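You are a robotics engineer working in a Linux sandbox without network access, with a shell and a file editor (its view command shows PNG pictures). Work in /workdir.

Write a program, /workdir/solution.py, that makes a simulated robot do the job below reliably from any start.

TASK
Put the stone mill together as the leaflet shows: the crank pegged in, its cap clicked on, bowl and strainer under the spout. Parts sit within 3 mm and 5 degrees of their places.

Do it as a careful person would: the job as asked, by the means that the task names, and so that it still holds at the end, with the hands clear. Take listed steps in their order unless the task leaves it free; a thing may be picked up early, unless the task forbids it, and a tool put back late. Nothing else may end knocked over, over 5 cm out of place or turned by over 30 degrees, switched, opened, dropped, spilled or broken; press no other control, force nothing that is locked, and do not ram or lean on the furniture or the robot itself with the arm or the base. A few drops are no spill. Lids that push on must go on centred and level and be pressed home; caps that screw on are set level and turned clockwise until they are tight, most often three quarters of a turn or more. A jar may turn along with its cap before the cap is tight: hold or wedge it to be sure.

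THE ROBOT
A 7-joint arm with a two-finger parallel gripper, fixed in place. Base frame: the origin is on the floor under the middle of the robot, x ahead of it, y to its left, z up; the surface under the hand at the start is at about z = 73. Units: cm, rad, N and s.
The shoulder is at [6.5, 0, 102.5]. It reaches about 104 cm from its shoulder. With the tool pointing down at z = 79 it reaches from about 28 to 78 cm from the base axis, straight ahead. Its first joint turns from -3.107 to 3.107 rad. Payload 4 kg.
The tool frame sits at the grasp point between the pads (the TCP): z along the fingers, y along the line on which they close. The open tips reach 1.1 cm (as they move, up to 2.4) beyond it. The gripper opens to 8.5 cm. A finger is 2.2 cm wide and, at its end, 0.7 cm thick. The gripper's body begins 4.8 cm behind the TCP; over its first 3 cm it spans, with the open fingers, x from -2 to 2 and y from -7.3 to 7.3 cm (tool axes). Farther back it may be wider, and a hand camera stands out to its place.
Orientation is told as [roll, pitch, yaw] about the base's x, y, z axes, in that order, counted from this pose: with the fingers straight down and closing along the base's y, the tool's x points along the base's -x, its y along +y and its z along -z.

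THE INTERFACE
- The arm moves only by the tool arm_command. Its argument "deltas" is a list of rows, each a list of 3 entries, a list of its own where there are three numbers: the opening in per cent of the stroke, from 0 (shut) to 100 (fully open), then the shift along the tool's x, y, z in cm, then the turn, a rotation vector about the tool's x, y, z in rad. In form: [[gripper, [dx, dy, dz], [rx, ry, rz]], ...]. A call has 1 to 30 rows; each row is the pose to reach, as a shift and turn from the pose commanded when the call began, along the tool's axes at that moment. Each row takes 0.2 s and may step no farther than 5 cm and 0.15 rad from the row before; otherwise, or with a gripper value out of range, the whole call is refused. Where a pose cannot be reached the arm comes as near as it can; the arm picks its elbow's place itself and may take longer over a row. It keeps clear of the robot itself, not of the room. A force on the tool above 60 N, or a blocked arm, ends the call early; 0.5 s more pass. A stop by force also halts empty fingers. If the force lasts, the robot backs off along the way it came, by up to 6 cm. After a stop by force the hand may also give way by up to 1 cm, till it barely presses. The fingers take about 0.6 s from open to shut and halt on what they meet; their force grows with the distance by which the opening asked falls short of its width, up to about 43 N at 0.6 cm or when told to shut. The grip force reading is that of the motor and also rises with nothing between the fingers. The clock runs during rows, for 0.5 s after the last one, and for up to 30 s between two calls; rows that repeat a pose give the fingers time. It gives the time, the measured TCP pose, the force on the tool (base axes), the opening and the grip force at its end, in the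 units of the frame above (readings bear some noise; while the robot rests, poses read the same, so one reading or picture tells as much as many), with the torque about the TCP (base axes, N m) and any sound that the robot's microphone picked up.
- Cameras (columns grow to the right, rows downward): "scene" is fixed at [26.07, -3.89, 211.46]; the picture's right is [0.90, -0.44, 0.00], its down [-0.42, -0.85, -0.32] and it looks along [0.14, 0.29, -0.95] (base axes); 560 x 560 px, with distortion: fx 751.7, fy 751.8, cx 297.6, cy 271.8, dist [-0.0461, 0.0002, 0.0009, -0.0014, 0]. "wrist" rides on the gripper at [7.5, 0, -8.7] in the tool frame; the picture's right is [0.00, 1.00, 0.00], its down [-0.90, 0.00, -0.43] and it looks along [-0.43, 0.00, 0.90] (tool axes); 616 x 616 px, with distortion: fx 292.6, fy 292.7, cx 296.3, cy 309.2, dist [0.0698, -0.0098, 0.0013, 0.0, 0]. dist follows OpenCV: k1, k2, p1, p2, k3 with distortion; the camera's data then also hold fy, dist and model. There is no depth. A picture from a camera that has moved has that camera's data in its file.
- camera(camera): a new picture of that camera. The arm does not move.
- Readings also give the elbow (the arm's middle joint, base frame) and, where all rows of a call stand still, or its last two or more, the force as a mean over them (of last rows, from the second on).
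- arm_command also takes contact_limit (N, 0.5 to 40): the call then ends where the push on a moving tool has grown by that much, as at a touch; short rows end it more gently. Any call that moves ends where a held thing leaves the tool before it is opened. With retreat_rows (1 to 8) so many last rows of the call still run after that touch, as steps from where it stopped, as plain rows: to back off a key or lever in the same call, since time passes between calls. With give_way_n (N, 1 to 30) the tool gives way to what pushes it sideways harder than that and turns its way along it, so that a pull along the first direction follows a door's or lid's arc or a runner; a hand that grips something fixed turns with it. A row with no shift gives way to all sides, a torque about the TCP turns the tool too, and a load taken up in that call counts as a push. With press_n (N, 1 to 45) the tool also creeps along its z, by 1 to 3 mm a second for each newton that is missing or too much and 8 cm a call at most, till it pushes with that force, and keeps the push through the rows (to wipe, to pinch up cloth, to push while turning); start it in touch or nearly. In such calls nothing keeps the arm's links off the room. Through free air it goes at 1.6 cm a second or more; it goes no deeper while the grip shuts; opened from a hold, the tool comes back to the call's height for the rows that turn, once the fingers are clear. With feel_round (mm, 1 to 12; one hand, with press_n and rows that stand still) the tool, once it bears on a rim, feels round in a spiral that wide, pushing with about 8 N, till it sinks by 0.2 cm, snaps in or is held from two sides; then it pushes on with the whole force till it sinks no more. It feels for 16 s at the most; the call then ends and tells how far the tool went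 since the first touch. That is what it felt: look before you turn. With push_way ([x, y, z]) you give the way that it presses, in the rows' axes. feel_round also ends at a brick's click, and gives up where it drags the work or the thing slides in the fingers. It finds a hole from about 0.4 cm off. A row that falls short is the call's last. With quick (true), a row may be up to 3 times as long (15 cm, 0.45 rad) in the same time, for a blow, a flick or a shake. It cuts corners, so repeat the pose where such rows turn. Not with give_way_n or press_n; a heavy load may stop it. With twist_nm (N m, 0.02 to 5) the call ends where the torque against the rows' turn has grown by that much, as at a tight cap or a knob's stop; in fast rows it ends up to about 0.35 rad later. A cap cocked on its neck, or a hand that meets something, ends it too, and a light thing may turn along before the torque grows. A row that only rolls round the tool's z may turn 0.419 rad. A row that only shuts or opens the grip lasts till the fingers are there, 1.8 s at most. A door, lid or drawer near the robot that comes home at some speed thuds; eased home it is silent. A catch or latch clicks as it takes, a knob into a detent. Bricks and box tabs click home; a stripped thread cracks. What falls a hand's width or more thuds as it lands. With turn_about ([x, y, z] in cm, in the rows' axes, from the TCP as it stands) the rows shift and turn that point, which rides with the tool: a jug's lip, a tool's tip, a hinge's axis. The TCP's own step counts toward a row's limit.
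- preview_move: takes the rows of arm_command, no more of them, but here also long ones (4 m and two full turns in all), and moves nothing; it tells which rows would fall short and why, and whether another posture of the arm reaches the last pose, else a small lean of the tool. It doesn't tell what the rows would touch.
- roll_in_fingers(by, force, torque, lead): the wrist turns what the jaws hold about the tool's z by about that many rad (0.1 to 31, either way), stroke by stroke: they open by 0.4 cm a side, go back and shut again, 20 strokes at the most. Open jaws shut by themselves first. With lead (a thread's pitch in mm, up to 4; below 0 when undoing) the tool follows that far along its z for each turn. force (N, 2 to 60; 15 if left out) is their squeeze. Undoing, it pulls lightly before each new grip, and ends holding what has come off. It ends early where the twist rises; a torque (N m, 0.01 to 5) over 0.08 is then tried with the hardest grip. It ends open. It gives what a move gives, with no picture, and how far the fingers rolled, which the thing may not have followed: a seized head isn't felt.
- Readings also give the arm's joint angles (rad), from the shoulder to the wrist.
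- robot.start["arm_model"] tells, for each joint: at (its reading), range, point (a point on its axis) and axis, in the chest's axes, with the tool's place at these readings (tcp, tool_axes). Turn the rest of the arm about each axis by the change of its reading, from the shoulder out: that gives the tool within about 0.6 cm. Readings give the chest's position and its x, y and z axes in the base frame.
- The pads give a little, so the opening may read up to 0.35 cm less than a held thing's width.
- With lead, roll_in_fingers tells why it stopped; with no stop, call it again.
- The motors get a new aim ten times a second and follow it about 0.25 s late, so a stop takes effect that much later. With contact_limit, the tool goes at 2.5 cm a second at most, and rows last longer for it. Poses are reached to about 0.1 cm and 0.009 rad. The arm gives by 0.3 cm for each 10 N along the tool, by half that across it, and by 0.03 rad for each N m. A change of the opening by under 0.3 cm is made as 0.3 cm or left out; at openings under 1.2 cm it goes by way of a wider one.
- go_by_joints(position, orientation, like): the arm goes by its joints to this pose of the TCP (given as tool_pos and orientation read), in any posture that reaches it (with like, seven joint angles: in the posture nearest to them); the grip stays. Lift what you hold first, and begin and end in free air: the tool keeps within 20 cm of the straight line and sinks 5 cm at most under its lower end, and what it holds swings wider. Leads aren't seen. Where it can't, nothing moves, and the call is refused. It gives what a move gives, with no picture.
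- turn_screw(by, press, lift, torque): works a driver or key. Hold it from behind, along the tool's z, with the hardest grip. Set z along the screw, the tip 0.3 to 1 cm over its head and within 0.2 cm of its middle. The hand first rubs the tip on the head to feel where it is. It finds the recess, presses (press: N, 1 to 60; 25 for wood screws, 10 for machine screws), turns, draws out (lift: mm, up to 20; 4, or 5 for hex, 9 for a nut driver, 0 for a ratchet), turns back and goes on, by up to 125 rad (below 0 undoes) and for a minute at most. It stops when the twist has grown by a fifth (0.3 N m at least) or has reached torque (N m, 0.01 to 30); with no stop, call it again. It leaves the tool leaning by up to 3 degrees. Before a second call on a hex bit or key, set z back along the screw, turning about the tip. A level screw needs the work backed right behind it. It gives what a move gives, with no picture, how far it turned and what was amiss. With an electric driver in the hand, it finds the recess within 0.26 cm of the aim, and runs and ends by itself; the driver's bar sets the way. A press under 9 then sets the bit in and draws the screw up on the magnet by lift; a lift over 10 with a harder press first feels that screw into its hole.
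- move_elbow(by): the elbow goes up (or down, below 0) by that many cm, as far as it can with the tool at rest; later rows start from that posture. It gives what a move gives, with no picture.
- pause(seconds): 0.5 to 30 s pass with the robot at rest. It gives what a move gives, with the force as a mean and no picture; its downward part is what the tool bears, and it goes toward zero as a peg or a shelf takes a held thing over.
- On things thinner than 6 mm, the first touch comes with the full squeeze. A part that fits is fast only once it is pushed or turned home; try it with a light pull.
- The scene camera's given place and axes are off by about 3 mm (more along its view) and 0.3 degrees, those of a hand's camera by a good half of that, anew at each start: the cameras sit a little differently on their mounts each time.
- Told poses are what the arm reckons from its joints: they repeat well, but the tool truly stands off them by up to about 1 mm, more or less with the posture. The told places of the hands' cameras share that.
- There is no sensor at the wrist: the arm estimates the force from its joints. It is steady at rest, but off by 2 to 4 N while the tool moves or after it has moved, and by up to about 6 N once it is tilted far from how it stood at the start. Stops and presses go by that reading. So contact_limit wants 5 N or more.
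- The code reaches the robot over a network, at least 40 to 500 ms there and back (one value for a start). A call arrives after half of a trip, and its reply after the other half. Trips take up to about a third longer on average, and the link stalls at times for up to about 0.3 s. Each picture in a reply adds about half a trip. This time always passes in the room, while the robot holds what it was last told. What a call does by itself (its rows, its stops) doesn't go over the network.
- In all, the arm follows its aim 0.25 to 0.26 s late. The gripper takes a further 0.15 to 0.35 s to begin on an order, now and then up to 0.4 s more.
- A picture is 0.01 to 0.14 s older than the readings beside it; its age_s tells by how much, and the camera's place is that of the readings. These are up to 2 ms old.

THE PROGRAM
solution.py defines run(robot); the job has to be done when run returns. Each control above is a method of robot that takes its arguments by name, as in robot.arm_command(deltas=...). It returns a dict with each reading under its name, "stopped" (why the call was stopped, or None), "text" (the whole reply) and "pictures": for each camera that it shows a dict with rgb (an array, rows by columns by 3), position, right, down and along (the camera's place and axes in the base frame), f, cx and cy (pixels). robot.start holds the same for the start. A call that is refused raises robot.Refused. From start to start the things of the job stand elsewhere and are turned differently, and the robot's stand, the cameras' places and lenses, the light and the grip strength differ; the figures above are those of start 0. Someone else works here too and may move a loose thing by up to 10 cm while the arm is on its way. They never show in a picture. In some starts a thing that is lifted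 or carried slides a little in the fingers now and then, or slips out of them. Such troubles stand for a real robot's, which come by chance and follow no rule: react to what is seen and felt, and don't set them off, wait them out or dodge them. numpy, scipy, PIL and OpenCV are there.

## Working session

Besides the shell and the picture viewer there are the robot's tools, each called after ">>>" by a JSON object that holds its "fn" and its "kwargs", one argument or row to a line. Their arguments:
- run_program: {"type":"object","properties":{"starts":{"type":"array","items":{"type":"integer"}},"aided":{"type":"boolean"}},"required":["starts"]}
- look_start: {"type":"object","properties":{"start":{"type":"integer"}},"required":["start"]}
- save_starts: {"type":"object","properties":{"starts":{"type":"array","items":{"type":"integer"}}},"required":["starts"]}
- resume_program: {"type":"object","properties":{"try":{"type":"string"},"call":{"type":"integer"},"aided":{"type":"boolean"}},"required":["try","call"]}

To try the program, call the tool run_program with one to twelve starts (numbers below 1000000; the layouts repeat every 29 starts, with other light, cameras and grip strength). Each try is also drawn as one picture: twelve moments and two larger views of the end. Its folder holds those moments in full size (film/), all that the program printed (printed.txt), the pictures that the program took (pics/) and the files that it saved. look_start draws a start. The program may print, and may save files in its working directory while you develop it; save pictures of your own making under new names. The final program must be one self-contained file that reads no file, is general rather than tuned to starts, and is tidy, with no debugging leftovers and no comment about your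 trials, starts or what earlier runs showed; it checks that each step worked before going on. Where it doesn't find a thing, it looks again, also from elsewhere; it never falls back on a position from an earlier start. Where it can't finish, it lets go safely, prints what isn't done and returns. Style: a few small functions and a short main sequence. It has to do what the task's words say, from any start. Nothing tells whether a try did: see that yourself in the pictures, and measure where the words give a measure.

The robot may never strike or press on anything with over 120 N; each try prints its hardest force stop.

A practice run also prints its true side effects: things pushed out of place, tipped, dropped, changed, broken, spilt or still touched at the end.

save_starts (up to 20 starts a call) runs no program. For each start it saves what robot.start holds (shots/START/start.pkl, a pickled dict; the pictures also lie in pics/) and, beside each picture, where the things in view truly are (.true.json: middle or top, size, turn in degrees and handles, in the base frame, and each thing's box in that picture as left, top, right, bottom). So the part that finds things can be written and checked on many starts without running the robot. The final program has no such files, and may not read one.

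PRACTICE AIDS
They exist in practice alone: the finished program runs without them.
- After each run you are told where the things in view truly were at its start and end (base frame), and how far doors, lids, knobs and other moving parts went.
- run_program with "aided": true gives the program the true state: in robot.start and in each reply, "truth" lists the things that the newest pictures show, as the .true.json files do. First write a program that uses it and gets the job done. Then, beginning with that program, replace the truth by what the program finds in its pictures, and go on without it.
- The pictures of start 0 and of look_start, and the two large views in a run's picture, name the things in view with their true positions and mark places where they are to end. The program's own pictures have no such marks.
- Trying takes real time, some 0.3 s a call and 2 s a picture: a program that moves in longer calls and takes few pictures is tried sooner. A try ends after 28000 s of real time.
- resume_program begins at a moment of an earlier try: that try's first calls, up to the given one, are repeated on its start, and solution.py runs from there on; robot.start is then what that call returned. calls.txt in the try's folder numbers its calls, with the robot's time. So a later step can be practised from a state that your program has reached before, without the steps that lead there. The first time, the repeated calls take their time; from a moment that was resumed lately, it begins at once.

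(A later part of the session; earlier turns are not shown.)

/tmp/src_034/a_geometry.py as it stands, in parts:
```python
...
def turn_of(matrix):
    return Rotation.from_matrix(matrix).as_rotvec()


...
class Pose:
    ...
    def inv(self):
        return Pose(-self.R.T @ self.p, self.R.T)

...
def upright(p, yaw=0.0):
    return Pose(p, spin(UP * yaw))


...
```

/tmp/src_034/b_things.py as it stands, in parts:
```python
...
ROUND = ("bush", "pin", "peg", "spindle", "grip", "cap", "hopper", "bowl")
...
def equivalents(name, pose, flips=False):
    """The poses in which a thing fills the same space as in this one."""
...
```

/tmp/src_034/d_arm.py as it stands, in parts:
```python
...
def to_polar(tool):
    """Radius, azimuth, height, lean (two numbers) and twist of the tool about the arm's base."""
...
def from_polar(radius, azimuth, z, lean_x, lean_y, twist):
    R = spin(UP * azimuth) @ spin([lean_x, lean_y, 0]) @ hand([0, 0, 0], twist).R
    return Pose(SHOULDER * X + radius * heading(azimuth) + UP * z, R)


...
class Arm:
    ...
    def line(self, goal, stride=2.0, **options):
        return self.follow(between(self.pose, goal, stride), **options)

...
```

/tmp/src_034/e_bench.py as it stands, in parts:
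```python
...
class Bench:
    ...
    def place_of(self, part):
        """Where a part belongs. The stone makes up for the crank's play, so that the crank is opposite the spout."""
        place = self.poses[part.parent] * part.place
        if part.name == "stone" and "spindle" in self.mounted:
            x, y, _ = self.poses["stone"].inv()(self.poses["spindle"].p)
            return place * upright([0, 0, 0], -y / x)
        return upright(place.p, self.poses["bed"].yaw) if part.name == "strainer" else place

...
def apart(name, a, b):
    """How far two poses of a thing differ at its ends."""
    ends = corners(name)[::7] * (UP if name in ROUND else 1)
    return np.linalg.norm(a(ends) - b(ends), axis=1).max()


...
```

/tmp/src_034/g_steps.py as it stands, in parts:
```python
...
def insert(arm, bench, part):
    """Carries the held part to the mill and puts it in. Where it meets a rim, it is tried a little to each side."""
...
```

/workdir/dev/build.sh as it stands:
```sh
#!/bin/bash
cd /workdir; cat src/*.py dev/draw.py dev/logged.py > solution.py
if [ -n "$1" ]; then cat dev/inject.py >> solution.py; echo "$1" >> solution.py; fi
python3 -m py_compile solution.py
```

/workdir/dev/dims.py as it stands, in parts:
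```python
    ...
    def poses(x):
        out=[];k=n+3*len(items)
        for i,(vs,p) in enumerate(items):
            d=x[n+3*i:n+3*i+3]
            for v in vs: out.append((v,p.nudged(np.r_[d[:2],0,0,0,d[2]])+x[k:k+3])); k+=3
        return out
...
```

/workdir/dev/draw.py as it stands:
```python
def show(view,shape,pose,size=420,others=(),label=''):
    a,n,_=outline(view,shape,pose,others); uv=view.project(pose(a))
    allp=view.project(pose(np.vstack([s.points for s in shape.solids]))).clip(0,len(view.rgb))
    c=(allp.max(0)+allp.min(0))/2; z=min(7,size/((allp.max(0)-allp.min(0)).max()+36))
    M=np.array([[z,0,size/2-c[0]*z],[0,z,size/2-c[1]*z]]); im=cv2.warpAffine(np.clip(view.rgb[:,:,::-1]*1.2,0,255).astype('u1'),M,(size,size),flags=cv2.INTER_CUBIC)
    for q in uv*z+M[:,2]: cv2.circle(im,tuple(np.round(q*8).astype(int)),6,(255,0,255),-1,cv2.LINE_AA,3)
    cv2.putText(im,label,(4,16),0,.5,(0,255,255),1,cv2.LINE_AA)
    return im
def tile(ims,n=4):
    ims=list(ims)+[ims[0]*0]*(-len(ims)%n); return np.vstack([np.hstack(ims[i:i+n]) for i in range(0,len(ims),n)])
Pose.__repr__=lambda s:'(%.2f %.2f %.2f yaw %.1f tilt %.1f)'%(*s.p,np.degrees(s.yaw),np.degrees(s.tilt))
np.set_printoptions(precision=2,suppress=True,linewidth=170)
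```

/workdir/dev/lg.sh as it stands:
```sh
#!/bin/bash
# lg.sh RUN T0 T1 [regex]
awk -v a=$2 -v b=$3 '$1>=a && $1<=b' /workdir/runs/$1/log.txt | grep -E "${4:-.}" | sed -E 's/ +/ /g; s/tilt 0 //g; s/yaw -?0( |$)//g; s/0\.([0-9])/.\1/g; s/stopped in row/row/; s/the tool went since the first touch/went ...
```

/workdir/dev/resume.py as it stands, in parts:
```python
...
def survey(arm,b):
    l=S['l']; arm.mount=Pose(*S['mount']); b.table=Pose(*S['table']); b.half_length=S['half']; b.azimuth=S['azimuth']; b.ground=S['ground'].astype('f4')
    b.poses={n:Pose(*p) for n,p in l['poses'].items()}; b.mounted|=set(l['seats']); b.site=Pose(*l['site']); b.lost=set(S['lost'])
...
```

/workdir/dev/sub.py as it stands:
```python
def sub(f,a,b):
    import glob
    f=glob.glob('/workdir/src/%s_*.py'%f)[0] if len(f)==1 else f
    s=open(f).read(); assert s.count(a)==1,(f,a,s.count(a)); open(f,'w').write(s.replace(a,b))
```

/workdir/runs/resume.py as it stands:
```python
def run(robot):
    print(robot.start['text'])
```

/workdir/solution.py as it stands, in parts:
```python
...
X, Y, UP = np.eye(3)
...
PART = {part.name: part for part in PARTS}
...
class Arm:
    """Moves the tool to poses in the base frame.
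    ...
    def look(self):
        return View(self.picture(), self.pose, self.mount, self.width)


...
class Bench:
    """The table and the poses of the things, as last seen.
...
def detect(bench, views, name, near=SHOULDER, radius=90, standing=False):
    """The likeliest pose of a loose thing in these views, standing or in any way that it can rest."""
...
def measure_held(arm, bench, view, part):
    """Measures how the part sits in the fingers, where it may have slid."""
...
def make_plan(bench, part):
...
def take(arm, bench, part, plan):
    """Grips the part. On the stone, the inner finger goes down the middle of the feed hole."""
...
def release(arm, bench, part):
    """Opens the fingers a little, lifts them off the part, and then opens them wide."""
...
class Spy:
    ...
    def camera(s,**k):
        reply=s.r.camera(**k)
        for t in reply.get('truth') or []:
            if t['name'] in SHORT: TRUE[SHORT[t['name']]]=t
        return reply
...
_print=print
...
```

```bash
cd /workdir; awk '$2>=1120 && $2<=1140' runs/034_start72/trace.txt | cut -c1-200; awk '$2>=1258 && $2<=1284' runs/034_start72/trace.txt | cut -c1-200; tail -30 runs/034_start72/printed.txt; cat dev/slips.py
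```

```text
328 1124.3 [58.12  3.31 80.72] F [-0.4 -0.9  0.3] T [0.08 0.04 0.09] w 8.52  q [ 0.34  0.79  0.47  1.57 -0.43  0.88 -1.85]
329 1127.3 [58.08  3.38 80.75] F [0.6 0.2 0. ] T [-0.12  0.33  0.07] w 3.15  q [ 0.35  0.79  0.47  1.57 -0.43  0.88 -1.86]
330 1130.1 [58.13  3.1  77.  ] F [ 0.3 -0.8  0.7] T [0.15 0.05 0.1 ] w 3.15  q [ 0.32  0.85  0.44  1.59 -0.46  0.8  -1.82]
331 1131.9 [58.14  3.2  77.04] F [ 0.6 -1.4  1.7] T [0.11 0.11 0.04] w 1.59  q [ 0.33  0.86  0.45  1.58 -0.46  0.81 -1.84]
332 1133.2 [58.13  3.2  77.04] F [ 0.6 -1.4  1.7] T [0.12 0.11 0.02] w 1.59  q [ 0.33  0.86  0.45  1.58 -0.46  0.81 -1.84]
333 1135.3 [58.14  3.22 79.47] F [-0.1 -1.   0.9] T [ 0.07 -0.05 -0.03] w 0.00 ['stopped in row 6: the held thing left the tool'] q [ 0.34  0.82  0.47  1.57 -0.44  0.87 -1.85]
334 1137.0 [58.15  3.22 79.49] F [-0.2 -1.   0.8] T [ 0.08 -0.07 -0.02] w 1.41  q [ 0.34  0.82  0.47  1.57 -0.44  0.87 -1.85]
335 1138.8 [58.16  3.21 84.5 ] F [-0.1 -0.4  0.2] T [-0.01  0.09  0.03] w 1.41  q [ 0.36  0.74  0.5   1.53 -0.39  0.98 -1.88]
364 1260.0 [59.11  4.09 80.7 ] F [ 1.2 -0.2 -0.4] T [-0.05  0.17  0.09] w 8.52  q [ 0.36  0.82  0.5   1.52 -0.46  0.92 -1.89]
365 1262.7 [59.11  4.09 80.72] F [ 1.  -0.2 -0.4] T [-0.03  0.15  0.1 ] w 3.15  q [ 0.36  0.82  0.5   1.52 -0.46  0.92 -1.89]
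366 1265.5 [59.11  4.05 77.03] F [-0.8 -0.6  1. ] T [ 0.05 -0.13  0.13] w 3.15  q [ 0.35  0.88  0.47  1.54 -0.49  0.84 -1.87]
367 1266.8 [59.15  3.94 77.11] F [-0.7 -0.6  1.2] T [ 0.02 -0.07  0.13] w 1.59  q [ 0.35  0.88  0.48  1.54 -0.48  0.84 -1.88]
368 1268.0 [59.15  3.94 77.11] F [-0.7 -0.7  1.2] T [ 0.02 -0.08  0.14] w 1.59  q [ 0.35  0.88  0.48  1.54 -0.48  0.84 -1.88]
369 1270.1 [59.07  3.91 79.58] F [-0.5  0.4  0. ] T [-0.05 -0.05  0.03] w 1.59  q [ 0.36  0.84  0.5   1.53 -0.47  0.89 -1.89]
370 1277.2 [62.61 16.26 82.97] F [ 0.8  0.4 -0.3] T [-0.13  0.12  0.01] w 1.59  q [ 0.18  0.87 -0.19  1.24  0.17  1.05  0.21]
371 1282.1 [63.37 25.08 84.88] F [ 0.1 -1.2  1.5] T [0.08 0.09 0.13] w 1.59  q [ 0.17  1.   -0.58  1.03  0.51  1.24  1.7 ]
74 bush: injected slip
115 bush: the fingers did not close on it
180 bush: it is not where it was
369 stone: injected slip
497 crank: injected slip
777 spindle: injected slip
1135 strainer: it slipped out of the fingers
1203 strainer: it slipped out of the fingers
1319 The mill is put together.
import glob,re,pickle,numpy as np
n=0
for f in sorted(glob.glob('runs/0[1-9]*/log.txt')):
    L=open(f).read().split('\n'); took=None; n+=any('took' in l for l in L)
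    for i,l in enumerate(L):
        w=l.split()
        if len(w)>2 and w[1]=='took': took=(int(w[0]),w[2])
        if 'slipped out' in l and took:
            t=int(w[0])
            try:
                tr=[x for x in open(f.replace('log','trace')) if abs(float(x.split()[1])-t)<.6]
                p=np.array(re.search(r'\[(.*?)\]',tr[0]).group(1).split(),float); bed=pickle.load(open(f.replace('log.txt','looks.pkl'),'rb'))['poses']['bed'][0]
                det=next((x for x in L[i:] if 'detect' in x),'')
                print(f[5:16],took[1],'dt',t-took[0],'z %.0f'%p[2],'from mill %.0f'%np.linalg.norm((p-bed)[:2]),re.sub(r'.*\) ','',det)[:50],'|',[x for x in L if '##' in x][-1][6:30])
            except Exception as e: print(f[5:16],took[1],'dt',t-took[0])
print(n)
```

```bash
cd /workdir; python3 dev/slips.py; python3 - <<'E'
import sys; sys.path.insert(0,'dev')
from sub import sub
sub('b','''def tip_reach(width):''','''def turned_like(name, pose, model):
    """The pose that fills the same space as this one and is turned most like the model."""
    pose = min(equivalents(name, pose, flips=True), key=lambda each: (model.inv() * each).tilt)
    return pose * upright([0, 0, 0], (pose.inv() * model).yaw) if name in ROUND else pose


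def tip_reach(width):''')
sub('g','''    pose, place = bench.poses[part.name], bench.place_of(part)
    offs = [place.inv() * each for each in equivalents(part.name, pose, flips=True)]
    off = min(offs, key=lambda each: each.tilt)
    angle = off.tilt if part.name in ROUND else np.linalg.norm(turn_of(off.R))
    return -off.p @ part.way, np.linalg.norm(np.cross(off.p, part.way)), angle
''','''    place = bench.place_of(part)
    off = place.inv() * turned_like(part.name, bench.poses[part.name], place)
    return -off.p @ part.way, np.linalg.norm(np.cross(off.p, part.way)), np.linalg.norm(turn_of(off.R))
''')
sub('g','''        bench.poses[part.name] = match.pose
        if apart(part.name, match.pose, plan.pose) < 0.8:
            return plan._replace(pose=match.pose)
''','''        pose = bench.poses[part.name] = turned_like(part.name, match.pose, plan.pose)
        if apart(part.name, pose, plan.pose) < 0.8:
            return plan._replace(pose=pose)
''')
sub('g','''    """Swings a flipped wrist back, high over the middle of the table."""
''','''    """Eases a wrist that is bent to its end, and swings a flipped one back, high over the middle of the table."""
    if arm.reply["joint angles"][5] > 2.02:
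        radius, azimuth, z, _, _, twist = to_polar(arm.pose)
        arm.line(from_polar(radius, azimuth, z + 5, 0, 0, twist), contact_limit=12)
''')
E
```

```text
013_start30 stone dt 8
017_start31 strainer dt 1
017_start31 strainer dt 1
017_start31 strainer dt 3
017_start31 strainer dt 4
018_start31 bush dt 3
019_start62 cap dt 17
019_start62 cap dt 9
019_start64 cap dt 11
019_start65 cap dt 16
019_start66 strainer dt 4
026_start44 bush dt 4 z 85 from mill 24 0.16 err [ 1.17 18.54 77.61] tilt 90 | ## Stopped, as the bush 
026_start53 stone dt 6 z 90 from mill 16 0.94 err [ 0.13 -0.02 -0.09] tilt 0 yaw -0 | ## The mill is put toget
029_start53 bush dt 8 z 89 from mill 0 0.44 err [ 0.09 -0.03  1.25] tilt 0 | ## Stopped, as the cap c
029_start53 stone dt 2 z 81 from mill 24 0.96 err [ 0.1  -0.   -0.12] tilt 0 yaw -0 | ## Stopped, as the cap c
031_start60 hopper dt 6 z 93 from mill 12 1.00 err [0.05 0.26 0.05] tilt 66 | ## The mill is put toget
031_start61 cap dt 2 z 78 from mill 27 0.62 err [ 0.01  0.16 -0.32] tilt 90 | ## The mill is put toget
034_start71 peg dt 5 z 80 from mill 24 1.00 err [-0.    0.03 -0.  ] tilt 82 | ## The mill is put toget
034_start72 strainer dt 2 z 79 from mill 41 0.95 err [0.08 0.06 0.03] tilt 0 yaw 0 | ## The mill is put toget
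034_start72 strainer dt 3 z 80 from mill 41 0.93 err [0.06 0.09 0.05] tilt 0 yaw 0 | ## The mill is put toget
034_start73 crank dt 5 z 95 from mill 16 0.97 err [0.17 0.22 0.02] tilt 180 yaw 0 | ## Stopped, as dev: too 
62
```

```bash
cd /workdir; python3 dev/resume.py 034_start72 1124 "" ; cat >> solution.py <<'E'

def run(robot):
    r=Spy(robot); r.start={**robot.pause(seconds=.5),'pictures':robot.camera(camera='wrist')['pictures']}
    arm,bench=Arm(r),Bench(); survey(arm,bench)
    for tips in (1.7,1.0,1.7,1.0,1.7,1.0):
        part=PART['strainer']._replace(tips=tips)
        try:
            v=[arm.look()]; bench.poses['strainer']=detect(bench,v,'strainer',bench.poses['strainer'].p,6).pose
            plan=make_plan(bench,part); take(arm,bench,part,plan); g=arm.pose
            _print(tips,arm.reply['gripper_force'],arm.width,TRUE['strainer'])
            arm.line(arm.pose+UP*2.5,.6); measure_held(arm,bench,arm.look(),part); _print('  up',arm.width,TRUE['strainer']['tilt'],TRUE['strainer']['centre'])
            arm.line(arm.pose+UP*8,3); arm.line(arm.pose+UP*-8,3); arm.look(); _print('  up2',arm.width,TRUE['strainer']['tilt'],TRUE['strainer']['centre'])
            arm.line(g+UP*.1,.4)
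        except Trouble as t: _print('  ',t)
        release(arm,bench,part)
E
```

```text
034_start72 ['466', '1124.7', 's', 'camera']  1124.3
```

>>> {"fn": "resume_program", "kwargs": {
  "try": "034_start72",
  "call": 466,
  "aided": true
}}

```text
start 72: the program crashed; ended at 1127 s after 2 calls; force stops 0; side effects: none; picture: runs/035_start72/film.png
truly, at the start (base frame, cm): mill bed middle [49.1, 37.8, 78.9], turned -43.0 degrees; bronze bush middle [42.2, 22.3, 74.1], turned 178.0 degrees; pivot pin middle [26.6, 35.7, 75.6], turned -42.0 degrees; upper millstone middle [31.5, 56.1, 75.7], turned -121.0 degrees; crank arm middle [41.2, 12.2, 74.0], turned -100.0 degrees; locking peg middle [25.1, 27.8, 75.1], turned 166.0 degrees; crank spindle middle [32.8, 30.1, 77.7], turned -42.0 degrees; crank grip middle [44.6, 0.8, 75.5], turned 46.0 degrees; bean hopper middle [22.1, 21.1, 75.3], turned -148.0 degrees; soy milk bowl middle [71.0, 5.6, 75.1], turned -52.0 degrees; strainer middle [55.7, -0.6, 74.4], turned 58.0 degrees; spindle cap middle [18.3, 33.6, 73.7], turned -137.0 degrees; peg block middle [31.8, 31.0, 74.2], turned -42.0 degrees; red cake box lid flap middle [17.0, 47.1, 73.1], turned to 0.0 degrees (shut 90.0, open 0.0); red cake box lid middle [10.2, 53.9, 73.1], turned to 0.0 degrees (shut 90.0, open 0.0); red cake box right lid wing middle [3.9, 47.3, 73.1], turned to 0.0 degrees (shut 90.0, open 0.0)
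truly, at the end (base frame, cm): mill bed middle [49.1, 37.8, 78.9], turned -43.0 degrees; upper millstone middle [45.1, 41.6, 87.5], turned -41.0 degrees; crank arm middle [40.1, 46.2, 87.9], turned -43.0 degrees; locking peg middle [42.5, 44.0, 89.4], turned 166.0 degrees; crank grip middle [37.9, 48.3, 91.8], turned 105.0 degrees; bean hopper middle [47.2, 39.9, 91.3], turned -168.0 degrees; soy milk bowl middle [56.0, 31.7, 76.6], turned 50.0 degrees; strainer middle [55.7, -0.6, 74.4], turned 58.0 degrees; spindle cap middle [37.8, 48.3, 95.2], turned -136.0 degrees; peg block middle [31.7, 31.0, 74.2], turned -42.0 degrees; mill leaflet middle [77.0, 43.8, 86.3], turned -38.0 degrees
truly, parts that move: red cake box lid flap turns from 90 (shut) to 0 (open) degrees: 0 at the start, 0 to 0 on the way, 0 at the end; red cake box lid turns from 90 (shut) to 0 (open) degrees: 0 at the start, 0 to 0 on the way, 0 at the end; red cake box right lid wing turns from 90 (shut) to 0 (open) degrees: 0 at the start, 0 to 0 on the way, 0 at the end; red cake box left lid wing turns from 90 (shut) to 0 (open) degrees: 0 at the start, 0 to 0 on the way, 0 at the end
Traceback (most recent call last):
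  File "solution.py", line 1879, in run
    arm,bench=Arm(r),Bench(); survey(arm,bench)
              ~~~^^^
  File "solution.py", line 561, in __init__
    self.note(robot.start)
    ~~~~~~~~~^^^^^^^^^^^^^
  File "solution.py", line 1771, in anote
    if reply['time_s']>LIMIT: raise Failure('dev time limit')
                              ^^^^^^^^^^^^^^^^^^^^^^^^^^^^^^^
<run_path>.Failure: dev time limit
```

```bash
cd /workdir; echo "LIMIT=3000" >> solution.py
```

```text
(no output)
```

>>> {"fn": "resume_program", "kwargs": {
  "try": "034_start72",
  "call": 466,
  "aided": true
}}

```text
start 72: the program ran to its end; ended at 1278 s after 86 calls; force stops 0; side effects: none; picture: runs/036_start72/film.png
truly, at the start (base frame, cm): mill bed middle [49.1, 37.8, 78.9], turned -43.0 degrees; bronze bush middle [42.2, 22.3, 74.1], turned 178.0 degrees; pivot pin middle [26.6, 35.7, 75.6], turned -42.0 degrees; upper millstone middle [31.5, 56.1, 75.7], turned -121.0 degrees; crank arm middle [41.2, 12.2, 74.0], turned -100.0 degrees; locking peg middle [25.1, 27.8, 75.1], turned 166.0 degrees; crank spindle middle [32.8, 30.1, 77.7], turned -42.0 degrees; crank grip middle [44.6, 0.8, 75.5], turned 46.0 degrees; bean hopper middle [22.1, 21.1, 75.3], turned -148.0 degrees; soy milk bowl middle [71.0, 5.6, 75.1], turned -52.0 degrees; strainer middle [55.7, -0.6, 74.4], turned 58.0 degrees; spindle cap middle [18.3, 33.6, 73.7], turned -137.0 degrees; peg block middle [31.8, 31.0, 74.2], turned -42.0 degrees; red cake box lid flap middle [17.0, 47.1, 73.1], turned to 0.0 degrees (shut 90.0, open 0.0); red cake box lid middle [10.2, 53.9, 73.1], turned to 0.0 degrees (shut 90.0, open 0.0); red cake box right lid wing middle [3.9, 47.3,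 73.1], turned to 0.0 degrees (shut 90.0, open 0.0)
truly, at the end (base frame, cm): mill bed middle [49.1, 37.8, 78.9], turned -43.0 degrees; upper millstone middle [45.1, 41.6, 87.5], turned -41.0 degrees; crank arm middle [40.1, 46.2, 87.9], turned -43.0 degrees; locking peg middle [42.5, 44.0, 89.4], turned 166.0 degrees; crank grip middle [37.9, 48.3, 91.8], turned 105.0 degrees; bean hopper middle [47.2, 39.9, 91.3], turned -168.0 degrees; soy milk bowl middle [56.0, 31.7, 76.6], turned 50.0 degrees; strainer middle [55.9, -0.5, 74.4], turned 59.0 degrees; spindle cap middle [37.8, 48.3, 95.2], turned -136.0 degrees; peg block middle [31.7, 31.0, 74.2], turned -42.0 degrees; mill leaflet middle [77.0, 43.8, 86.3], turned -38.0 degrees
truly, parts that move: red cake box lid flap turns from 90 (shut) to 0 (open) degrees: 0 at the start, 0 to 0 on the way, 0 at the end; red cake box lid turns from 90 (shut) to 0 (open) degrees: 0 at the start, 0 to 0 on the way, 0 at the end; red cake box right lid wing turns from 90 (shut) to 0 (open) degrees: 0 at the start, 0 to 0 on the way, 0 at the end
1.7 28.9 1.59 {'name': 'strainer', 'centre': [55.7, -0.6, 74.4], 'size': [12.2, 9.2, 2.9], 'yaw': 58.0, 'tilt': 0, 'foot_top_z': [73.0, 75.9]}
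  up 1.59 0 [55.7, -0.6, 76.9]
  up2 1.59 0 [55.7, -0.6, 76.9]
1.0 28.8 1.56 {'name': 'strainer', 'centre': [55.8, -0.6, 74.4], 'size': [12.2, 9.2, 2.9], 'yaw': 58.0, 'tilt': 0, 'foot_top_z': [73.0, 75.9]}
  up 1.56 0 [55.8, -0.6, 77.0]
  up2 1.56 0 [55.8, -0.5, 76.9]
1.7 28.5 1.59 {'name': 'strainer', 'centre': [55.7, -0.5, 74.4], 'size': [12.2, 9.2, 2.9], 'yaw': 58.0, 'tilt': 0, 'foot_top_z': [73.0, 75.9]}
  up 1.59 0 [55.8, -0.6, 77.0]
  up2 1.59 0 [55.8, -0.6, 77.0]
1.0 28.6 1.59 {'name': 'strainer', 'centre': [55.8, -0.6, 74.4], 'size': [12.2, 9.2, 2.9], 'yaw': 59.0, 'tilt': 0, 'foot_top_z': [73.0, 75.9]}
  up 1.59 0 [55.8, -0.6, 76.9]
  up2 1.59 0 [55.7, -0.6, 76.9]
1.7 29.0 1.59 {'name': 'strainer', 'centre': [55.8, -0.5, 74.4], 'size': [12.2, 9.2, 2.9], 'yaw': 58.0, 'tilt': 0, 'foot_top_z': [73.0, 75.9]}
  up 1.59 0 [55.8, -0.5, 76.9]
  up2 1.59 0 [55.8, -0.5, 76.9]
1.0 28.8 1.59 {'name': 'strainer', 'centre': [55.9, -0.5, 74.4], 'size': [12.2, 9.2, 2.9], 'yaw': 58.0, 'tilt': 0, 'foot_top_z': [73.0, 75.9]}
  up 1.59 0 [55.9, -0.5, 76.9]
  up2 1.59 0 [55.9, -0.6, 76.9]
```

```bash
cd /workdir; python3 - <<'E'
import sys; sys.path.insert(0,'dev')
from sub import sub
sub('b','2.1, 1.6, 1.7),','2.1, 1.6, 1.3),')
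E
python3 dev/resume.py 034_start78 188 "" "DROP={}; LIMIT=420"
```

```text
034_start78 ['68', '188.5', 's', 'camera']  188.1
```

>>> {"fn": "resume_program", "kwargs": {
  "try": "034_start78",
  "call": 68,
  "aided": true
}}

```text
start 78: the program ran to its end; ended at 421 s after 85 calls; force stops 0; side effects: none; picture: runs/037_start78/film.png
truly, at the start (base frame, cm): mill bed middle [44.0, 41.2, 78.9], turned -45.0 degrees; bronze bush middle [48.4, 53.9, 74.1], turned 160.0 degrees; pivot pin middle [14.7, 47.9, 75.6], turned -45.0 degrees; upper millstone middle [31.7, 63.2, 75.7], turned 175.0 degrees; crank arm middle [10.4, 44.4, 74.0], turned -45.0 degrees; locking peg middle [6.5, 41.4, 75.1], turned -66.0 degrees; crank spindle middle [20.6, 42.0, 77.7], turned -45.0 degrees; crank grip middle [15.6, 37.2, 75.5], turned -170.0 degrees; bean hopper middle [29.1, 35.2, 75.3], turned 179.0 degrees; soy milk bowl middle [64.0, 10.0, 75.1], turned -98.0 degrees; strainer middle [34.6, 21.6, 74.4], turned -171.0 degrees; spindle cap middle [49.6, 11.4, 73.7], turned -35.0 degrees; peg block middle [19.6, 43.0, 74.2], turned -45.0 degrees
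truly, at the end (base frame, cm): mill bed middle [44.0, 41.2, 78.9], turned -45.0 degrees; bronze bush middle [40.1, 45.1, 84.5], turned 156.0 degrees; pivot pin middle [40.1, 45.1, 85.6], turned 134.0 degrees; upper millstone middle [30.0, 58.9, 75.7], turned 177.0 degrees; crank arm middle [10.4, 44.4, 74.0], turned -45.0 degrees; locking peg middle [6.5, 41.4, 75.1], turned -66.0 degrees; crank spindle middle [20.6, 42.0, 77.7], turned -45.0 degrees; crank grip middle [15.6, 37.2, 75.5], turned -170.0 degrees; bean hopper middle [29.1, 35.2, 75.3], turned 179.0 degrees; soy milk bowl middle [64.0, 10.0, 75.1], turned -98.0 degrees; strainer middle [34.6, 21.6, 74.4], turned -171.0 degrees; spindle cap middle [49.6, 11.4, 73.7], turned -35.0 degrees; red cake box lid flap middle [13.4, 57.7, 73.1], turned to 0.0 degrees (shut 90.0, open 0.0); peg block middle [19.6, 43.0, 74.2], turned -45.0 degrees; red cake box left lid wing middle [13.2, 70.7, 73.1], turned to 0.0 degrees (shut 90.0, open 0.0); yellow mooncake middle [19.1, 80.3, 74.9], turned 6.0 degrees
truly, parts that move: red cake box lid flap turns from 90 (shut) to 0 (open) degrees: 0 at the start, 0 to 0 on the way, 0 at the end; red cake box left lid wing turns from 90 (shut) to 0 (open) degrees: 0 at the start, 0 to 0 on the way, 0 at the end; red cake box right lid wing turns from 90 (shut) to 0 (open) degrees: 0 at the start, 0 to 0 on the way, 0 at the end; red cake box lid turns from 90 (shut) to 0 (open) degrees: 0 at the start, 0 to 0 on the way, 0 at the end
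200 pin: it is not where it was
421 Stopped, as dev time limit. Not done: stone, crank, peg, spindle, grip, cap, hopper, bowl, strainer.
```

```bash
cd /workdir; W=190 dev/lg.sh 037_start78 180 420 | head -70
```

```text
 190 plan pin .01 lean 0 w 1.00 target None shift None q [ 1.03 .09 .06 2.07 -.01 .54 .01]
 200 hover pin (21.98 47.89 73.00 yaw 7.6 tilt .2) .01 moved .24 err [-.02 -1.12 1.7 ] tilt 90
 200 detect pin (24.51 48.02 73.51 yaw 166.5 tilt 9.0) .22 err [ .45 -.22 .01] tilt 90
 200 ## pin: it is not where it was
 219 detect pin (19.98 49.90 73.49 yaw -22.5 tilt 9.0) .38 err [ .04 .13 -.01] tilt 90
 219 in_place pin .00 misfit [0. 0. 0.] err [18.21 -3.85 12.1 ] tilt 90 bed s.77 err [.1 .04 .01] | bush s.66 err [ .01 -.06 0. ] tilt 0
 247 detect pin (24.13 48.73 73.51 yaw -23.1 tilt 9.0) .49 err [0. .31 .01] tilt 90
 247 in_place pin .00 misfit [0. 0. 0.] err [18.22 -3.86 12.11] tilt 90 bed s.77 err [.09 .03 .02] | bush s.66 err [ .02 -.06 .01] tilt 0
 277 in_place bush .72 misfit [-.08 .04 0. ] err [ .03 -.06 -.09] bed s.90 err [.09 .03 0. ] 
 277 reviewed; to do ['pin', 'stone', 'crank'] set()
 277 plan pin 6.71 lean 23 w 1.00 target (24.00 53.00 73.01 yaw 18.0 tilt .0) shift None q [ 1.12 .09 .17 2.07 -.04 .54 .06]
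 296 hover pin (24.25 48.40 73.54 yaw 162.2 tilt 9.2) .36 moved .36 err [.17 .09 .03] tilt 90
 296 detect pin (25.03 48.15 73.50 yaw 169.0 tilt 9.0) .42 err [ .93 -.2 -0. ] tilt 90
 306 took pin w 1.00 short .26
 320 elbow [ 2.34 1.49 1.06 1.46 .05 .85 -1.89] [ 2.08 1.25 .49 1.45 .78 1.04 -2.42] [.02 .01 .03]
 320 held pin s.85 slid [ .06 -0. .07] [ .1 -.7 .1] misfit [-8.34 17.87 .01] err [ .22 .1 -.04] tilt 1
 331 plan pin .01 lean 0 w 1.00 target None shift None q [ 2.09 1.21 .49 1.46 .79 1.07 -2.4 ]
 346 hover pin (23.98 52.95 73.00 yaw 74.8 tilt .3) .87 moved .05 err [ .08 -.04 -0. ] tilt 0
 356 took pin w 1.00 short .02
 362 held pin s.76 slid [-.02 -.02 .01] [ .1 -.1 -0. ] misfit [4.12 .13 .01] err [ .04 -.07 .03] tilt 1
 362 mill bed s.86 err [.13 .01 .01] | bed s.87 err [.14 .01 .02] | bush s.74 err [ .05 -.11 .01] tilt 0
 366 held pin s.85 slid [.02 0. .02] [-0. .6 -0. ] misfit [2.71 .04 .02] err [.04 0. .02] tilt 1
 366 mill bed s.84 err [.12 .02 .02] | bush s.98 err [ .01 -.1 .01] tilt 0
 376 held pin s.85 slid [-.02 .01 -0. ] [ 0. .4 -0. ] misfit [.02 .06 .01] err [ .04 -.04 .02] tilt 0
 376 pushed pin True left .02 F [ .7 -1.5 3.4]
 383 in_place pin .67 misfit [-.25 .13 0. ] err [ .06 -.13 -.21] bed s.91 err [.12 .01 .05] | bush s.98 err [ .1 -.02 .04] tilt 0
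 383 plan stone 2.51 lean 10 w 3.40 target None shift [-1.7 -4.17 -0. ] q [ .8 .72 -.25 1.19 .18 1.25 -.18]
 394 hover stone (31.70 63.11 72.94 yaw 175.2 tilt .2) .99 moved .19 err [-0. -.1 -.06] 
 411 plan stone 1.24 lean 0 w 7.20 target None shift None q [ 1.08 1. -.26 .98 .26 1.01 -.13]
```

```bash
cd /workdir; ls runs/034_start76/film runs/034_start76/pics | head -40; W=190 dev/lg.sh 034_start76 60 260 | head -50; W=190 dev/lg.sh 034_start73 695 840 | head -30
```

```text
runs/034_start76/film:
00_0s.png
01_24s.png
02_57s.png
03_80s.png
04_117s.png
05_148s.png
06_213s.png
07_260s.png
08_352s.png
09_453s.png
10_557s.png
11_686s.png

runs/034_start76/pics:
000_scene.json
000_scene.png
000_wrist.json
000_wrist.png
004_wrist.json
004_wrist.png
007_wrist.json
007_wrist.png
010_wrist.json
010_wrist.png
013_wrist.json
013_wrist.png
016_wrist.json
016_wrist.png
019_wrist.json
019_wrist.png
022_wrist.json
022_wrist.png
037_wrist.json
037_wrist.png
039_wrist.json
039_wrist.png
042_wrist.json
042_wrist.png
045_wrist.json
 66 took bush w 2.00 short -.04
 68 inject: slip bush 9 13 [36.66 53.52 91.13] mill [4.3 55.4 72.99]
 72 ## bush: injected slip
 88 detect bush (34.17 53.47 85.34 yaw -4.8 tilt 89.8) .48 err [ .2 -.23 1.24] tilt 90
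 88 in_place bush .02 misfit [-.39 .04 0. ] err [5.71 2.5 .03] tilt 90 bed s.93 err [ .11 -.02 0. ] 
 116 detect bush (34.71 52.76 84.39 yaw .0 tilt 1.2) .44 err [ .13 -.04 1.39] tilt 90
 116 in_place bush .02 misfit [-.48 .03 0. ] err [ 5.7 2.52 -.06] tilt 90 bed s.89 err [ .09 -.02 -0. ] 
 148 detect bush (33.74 52.39 85.39 yaw -151.8 tilt 9.2) .51 err [.12 .09 1.29] tilt 90
 148 in_place bush .02 misfit [-.53 .03 0. ] err [ 5.69 2.52 -.12] tilt 90 bed s.87 err [ .08 -.01 -.02] 
 148 plan bush 3.96 lean 52 w 2.00 target (63.00 18.00 73.00 yaw 9.0 tilt .0) shift None q [ 1.21 .42 .09 1.38 -.05 .91 .04]
 178 hover bush (35.57 53.22 85.41 yaw -152.4 tilt 91.3) .05 moved .21 err [-.02 -.07 1.29] tilt 90
 178 detect bush (33.63 52.36 84.40 yaw -.0 tilt .7) .14 err [-.96 -.43 1.4 ] tilt 90
 178 ## bush: it is not where it was
 204 detect bush (35.77 53.04 85.39 yaw 28.0 tilt 9.2) .32 err [ .15 -.17 1.29] tilt 90
 204 in_place bush .02 misfit [.37 .03 0. ] err [5.72 2.49 .79] tilt 90 bed s.87 err [ .09 -.02 -0. ] 
 228 ! ['out of reach, approached as far as the arm can: row 1'] F [ .7 -1.8 1.6] z 105.9 w 8.53
 228 elbow [ .85 .3 .6 1.6 -.27 .86 .23] [ .85 .3 .6 1.6 -.27 .86 .23] [-.02 -.01 0. ]
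 234 detect bush (33.87 52.22 85.39 yaw 24.2 tilt 89.0) .37 err [ .28 -.14 1.31] tilt 90
 234 in_place bush .02 misfit [-.58 .04 0. ] err [ 5.7 2.56 -.17] tilt 90 bed s.86 err [ .07 -.02 -.01] 
 255 ! ['out of reach, approached as far as the arm can: row 1'] F [1.6 1.1 1.1] z 105.8 w 8.53
 255 elbow [ 1.04 -.14 .64 2.02 .15 .8 -.15] [ 1.05 -.14 .64 2.02 .15 .8 -.15] [0. 0. 0.]
 696 took peg w 1.59 short .01
 698 inject: slip peg 9 12 [41.45 45.06 98.54] mill [45.39 42.22 73.18]
 701 ! ['heard: thud'] F [-.6 .8 .3] z 98.0 w 2.16
 701 ## peg: injected slip
 715 detect peg (4.24 45.38 84.90 yaw -105.8 tilt 82.0) .37 err [-.22 .14 1.39] tilt 82
 715 in_place peg .02 misfit [.7 .08 0. ] err [3.51 1.57 6.54] tilt 82 bed s.87 err [.16 .23 .18] | stone s.82 err [.13 .09 .21] 
 739 detect peg (4.31 45.32 84.95 yaw -108.9 tilt 81.9) .56 err [-.27 .12 1.45] tilt 82
 739 in_place peg .02 misfit [-.07 .03 0. ] err [3.48 1.7 5.78] tilt 82 bed s.80 err [.17 .24 .18] | stone s.81 err [.13 .11 .2 ] 
 762 in_place crank .91 misfit [-.02 .01 .01] err [.17 .1 .22] tilt 179 bed s.91 err [.19 .19 .17] | stone s.83 err [.16 .06 .2 ] 
 762 reviewed; to do ['peg', 'spindle', 'grip'] set()
 762 ## peg: the fingers cannot get at it
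 776 detect peg (4.78 45.12 84.94 yaw -109.6 tilt 82.2) .36 err [ .17 -.08 1.43] tilt 82
 776 in_place peg .02 misfit [.43 .08 0. ] err [3.52 1.6 6.27] tilt 82 bed s.77 err [.17 .24 .18] | stone s.83 err [.13 .12 .2 ] 
 798 ! ['out of reach, approached as far as the arm can: row 1'] F [ .1 .6 -.9] z 105.5 w 8.48
 798 elbow [ .92 .32 .69 1.61 -.32 .87 .26] [ .65 .29 .32 1.59 -.14 .84 .11] [ .06 -.04 .05]
 803 detect peg (4.00 45.11 84.96 yaw -106.8 tilt 82.0) .67 err [-.53 -.11 1.45] tilt 82
 803 in_place peg .02 misfit [.51 .02 0. ] err [3.55 1.69 6.34] tilt 82 bed s.74 err [.18 .25 .17] | stone s.82 err [.15 .13 .19] 
 822 in_place crank .94 misfit [-0. .02 .01] err [.17 .12 .23] tilt 179 bed s.93 err [.19 .21 .19] | stone s.92 err [.16 .07 .21] 
 822 reviewed; to do ['peg', 'spindle', 'grip'] set()
 822 plan peg 5.39 lean 20 w 0 target None shift [-4.35 -1.16 0. ] q [ .98 .12 .11 2.05 -.02 .54 .01]
 832 hover peg (4.31 45.24 84.95 yaw -105.2 tilt 82.0) .15 moved .43 err [-.16 0. 1.45] tilt 82
 832 hover peg (4.89 45.33 84.95 yaw -105.0 tilt 82.0) .56 moved .28 err [.42 .08 1.44] tilt 82
 832 detect peg (39.64 41.83 88.89 yaw 179.9 tilt 179.8) .48 err [-.25 -1.38 2.95] tilt 82
 832 ## peg: the fingers cannot get at it
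```

```bash
cd /workdir; python3 - <<'E'
import sys,cv2,numpy as np,glob
def near(run,t):
    calls=[c.split() for c in open(f'runs/{run}/calls.txt')]; cams=[c for c in calls if 'camera' in c]
    c=min(cams,key=lambda c:abs(float(c[1])-t)); 
    f=sorted(glob.glob(f'runs/{run}/pics/*_wrist.png'),key=lambda f:abs(int(f.split('/')[-1][:3])-int(c[0])))[0]
    return cv2.imread(f)
ims=[near('034_start76',178),near('034_start76',84),near('034_start73',832),near('034_start73',711)]
ims=[cv2.resize(i,None,fx=1.4,fy=1.4,interpolation=cv2.INTER_CUBIC) for i in ims]
cv2.imwrite('pics/p.png',np.vstack([np.hstack(ims[:2]),np.hstack(ims[2:])]))
E
```

```text
(no output)
```

View /workdir/pics/p.png

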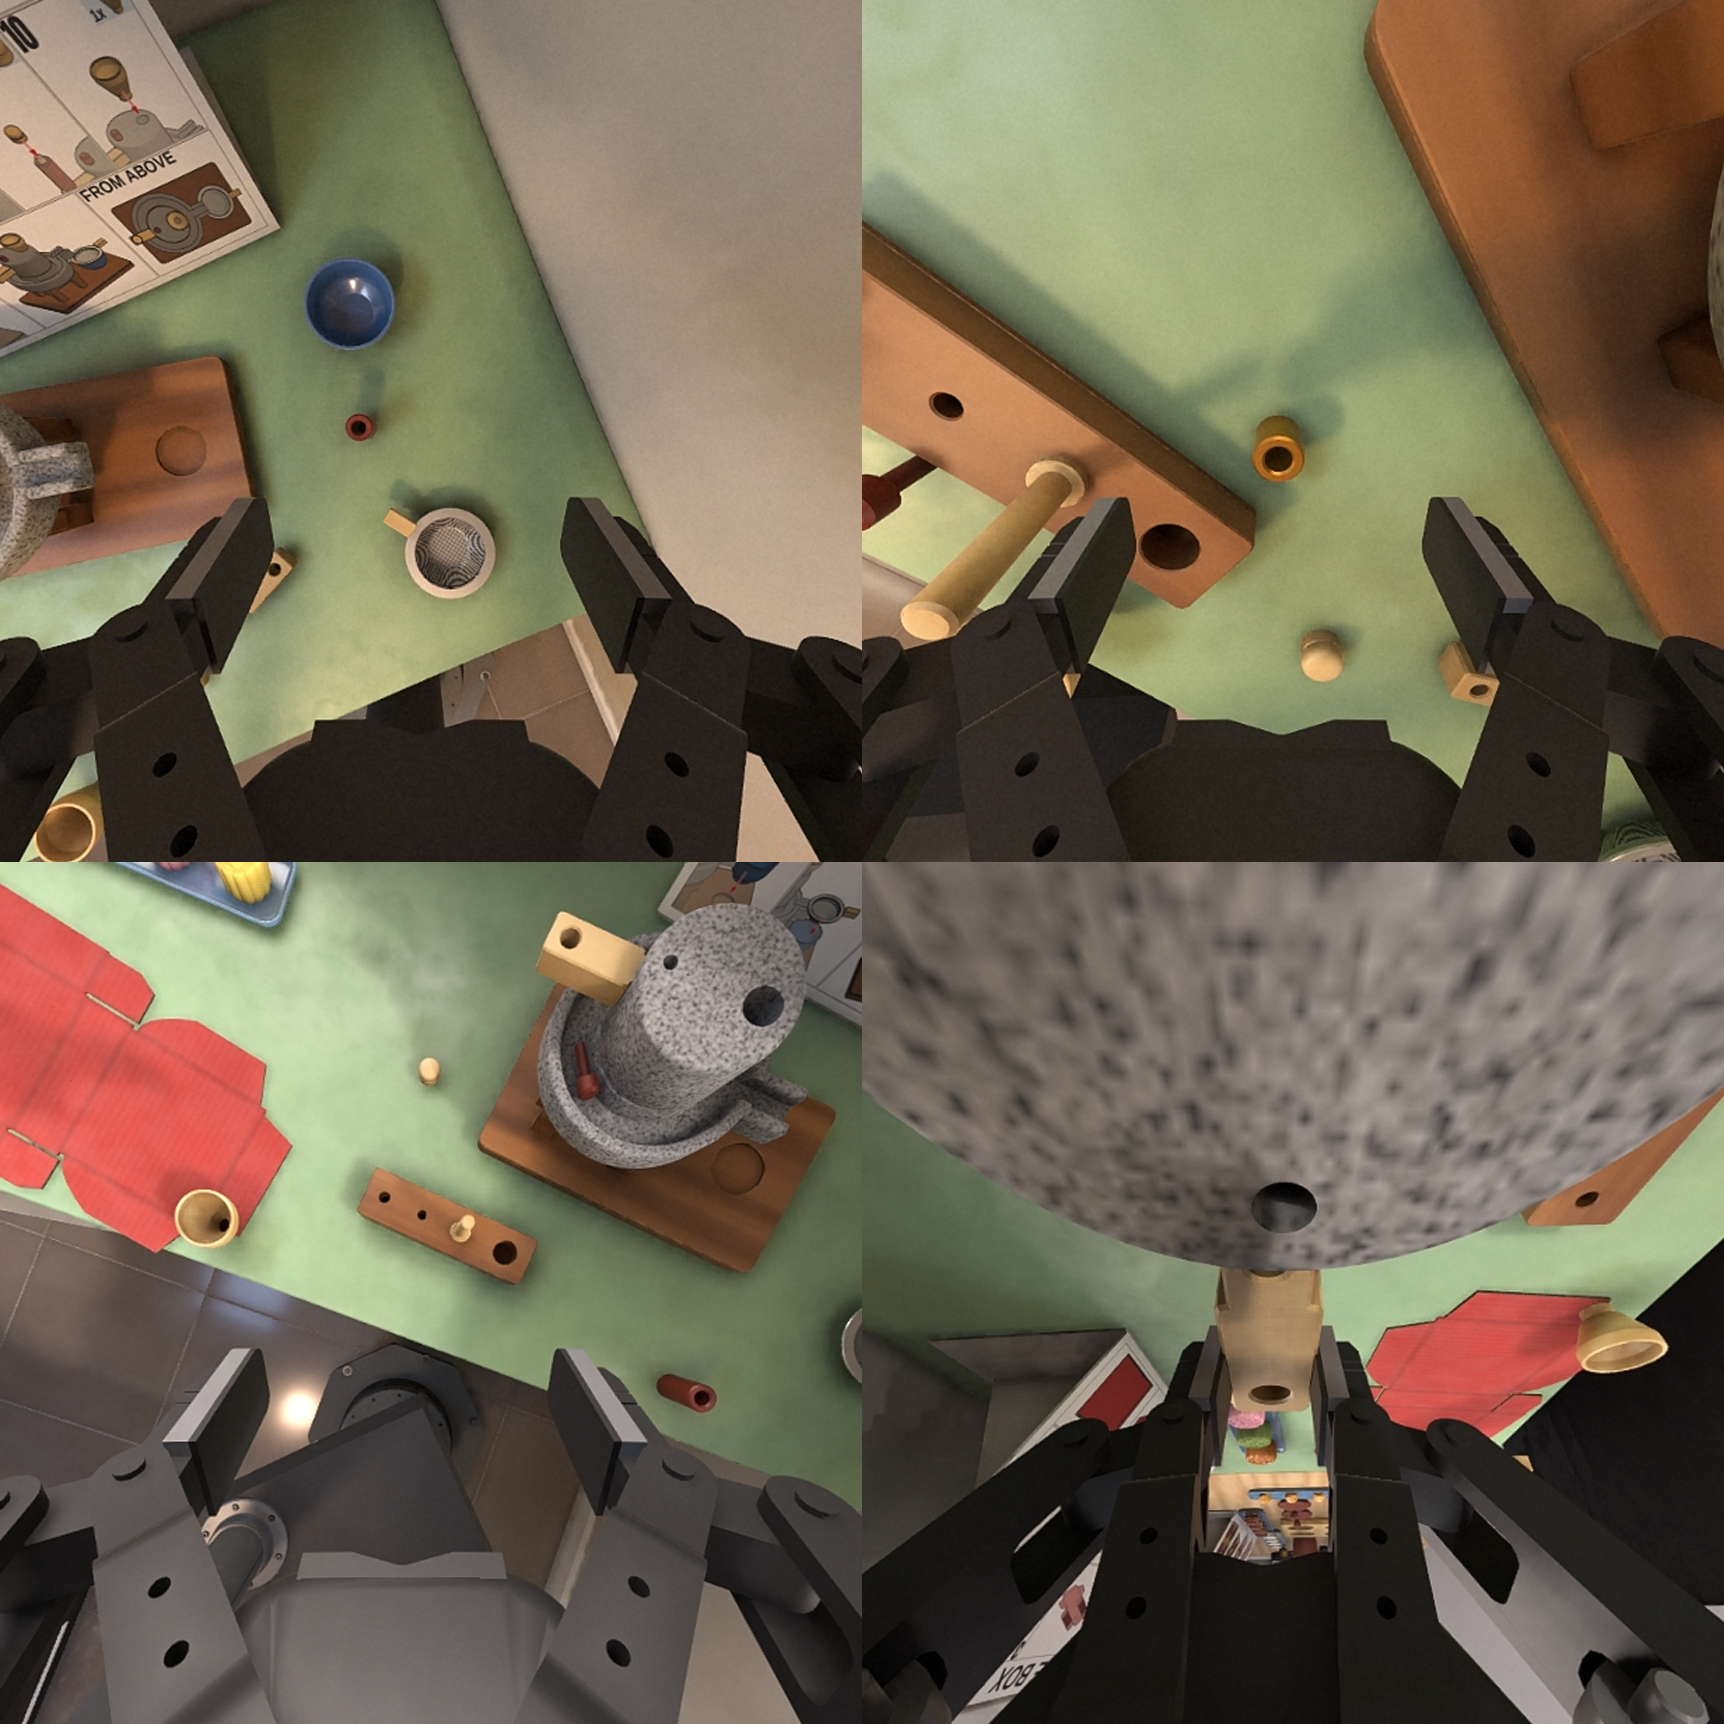

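```bash
cd /workdir; dev/build.sh; echo "LIMIT=1700" >> solution.py
```

```text
(no output)
```

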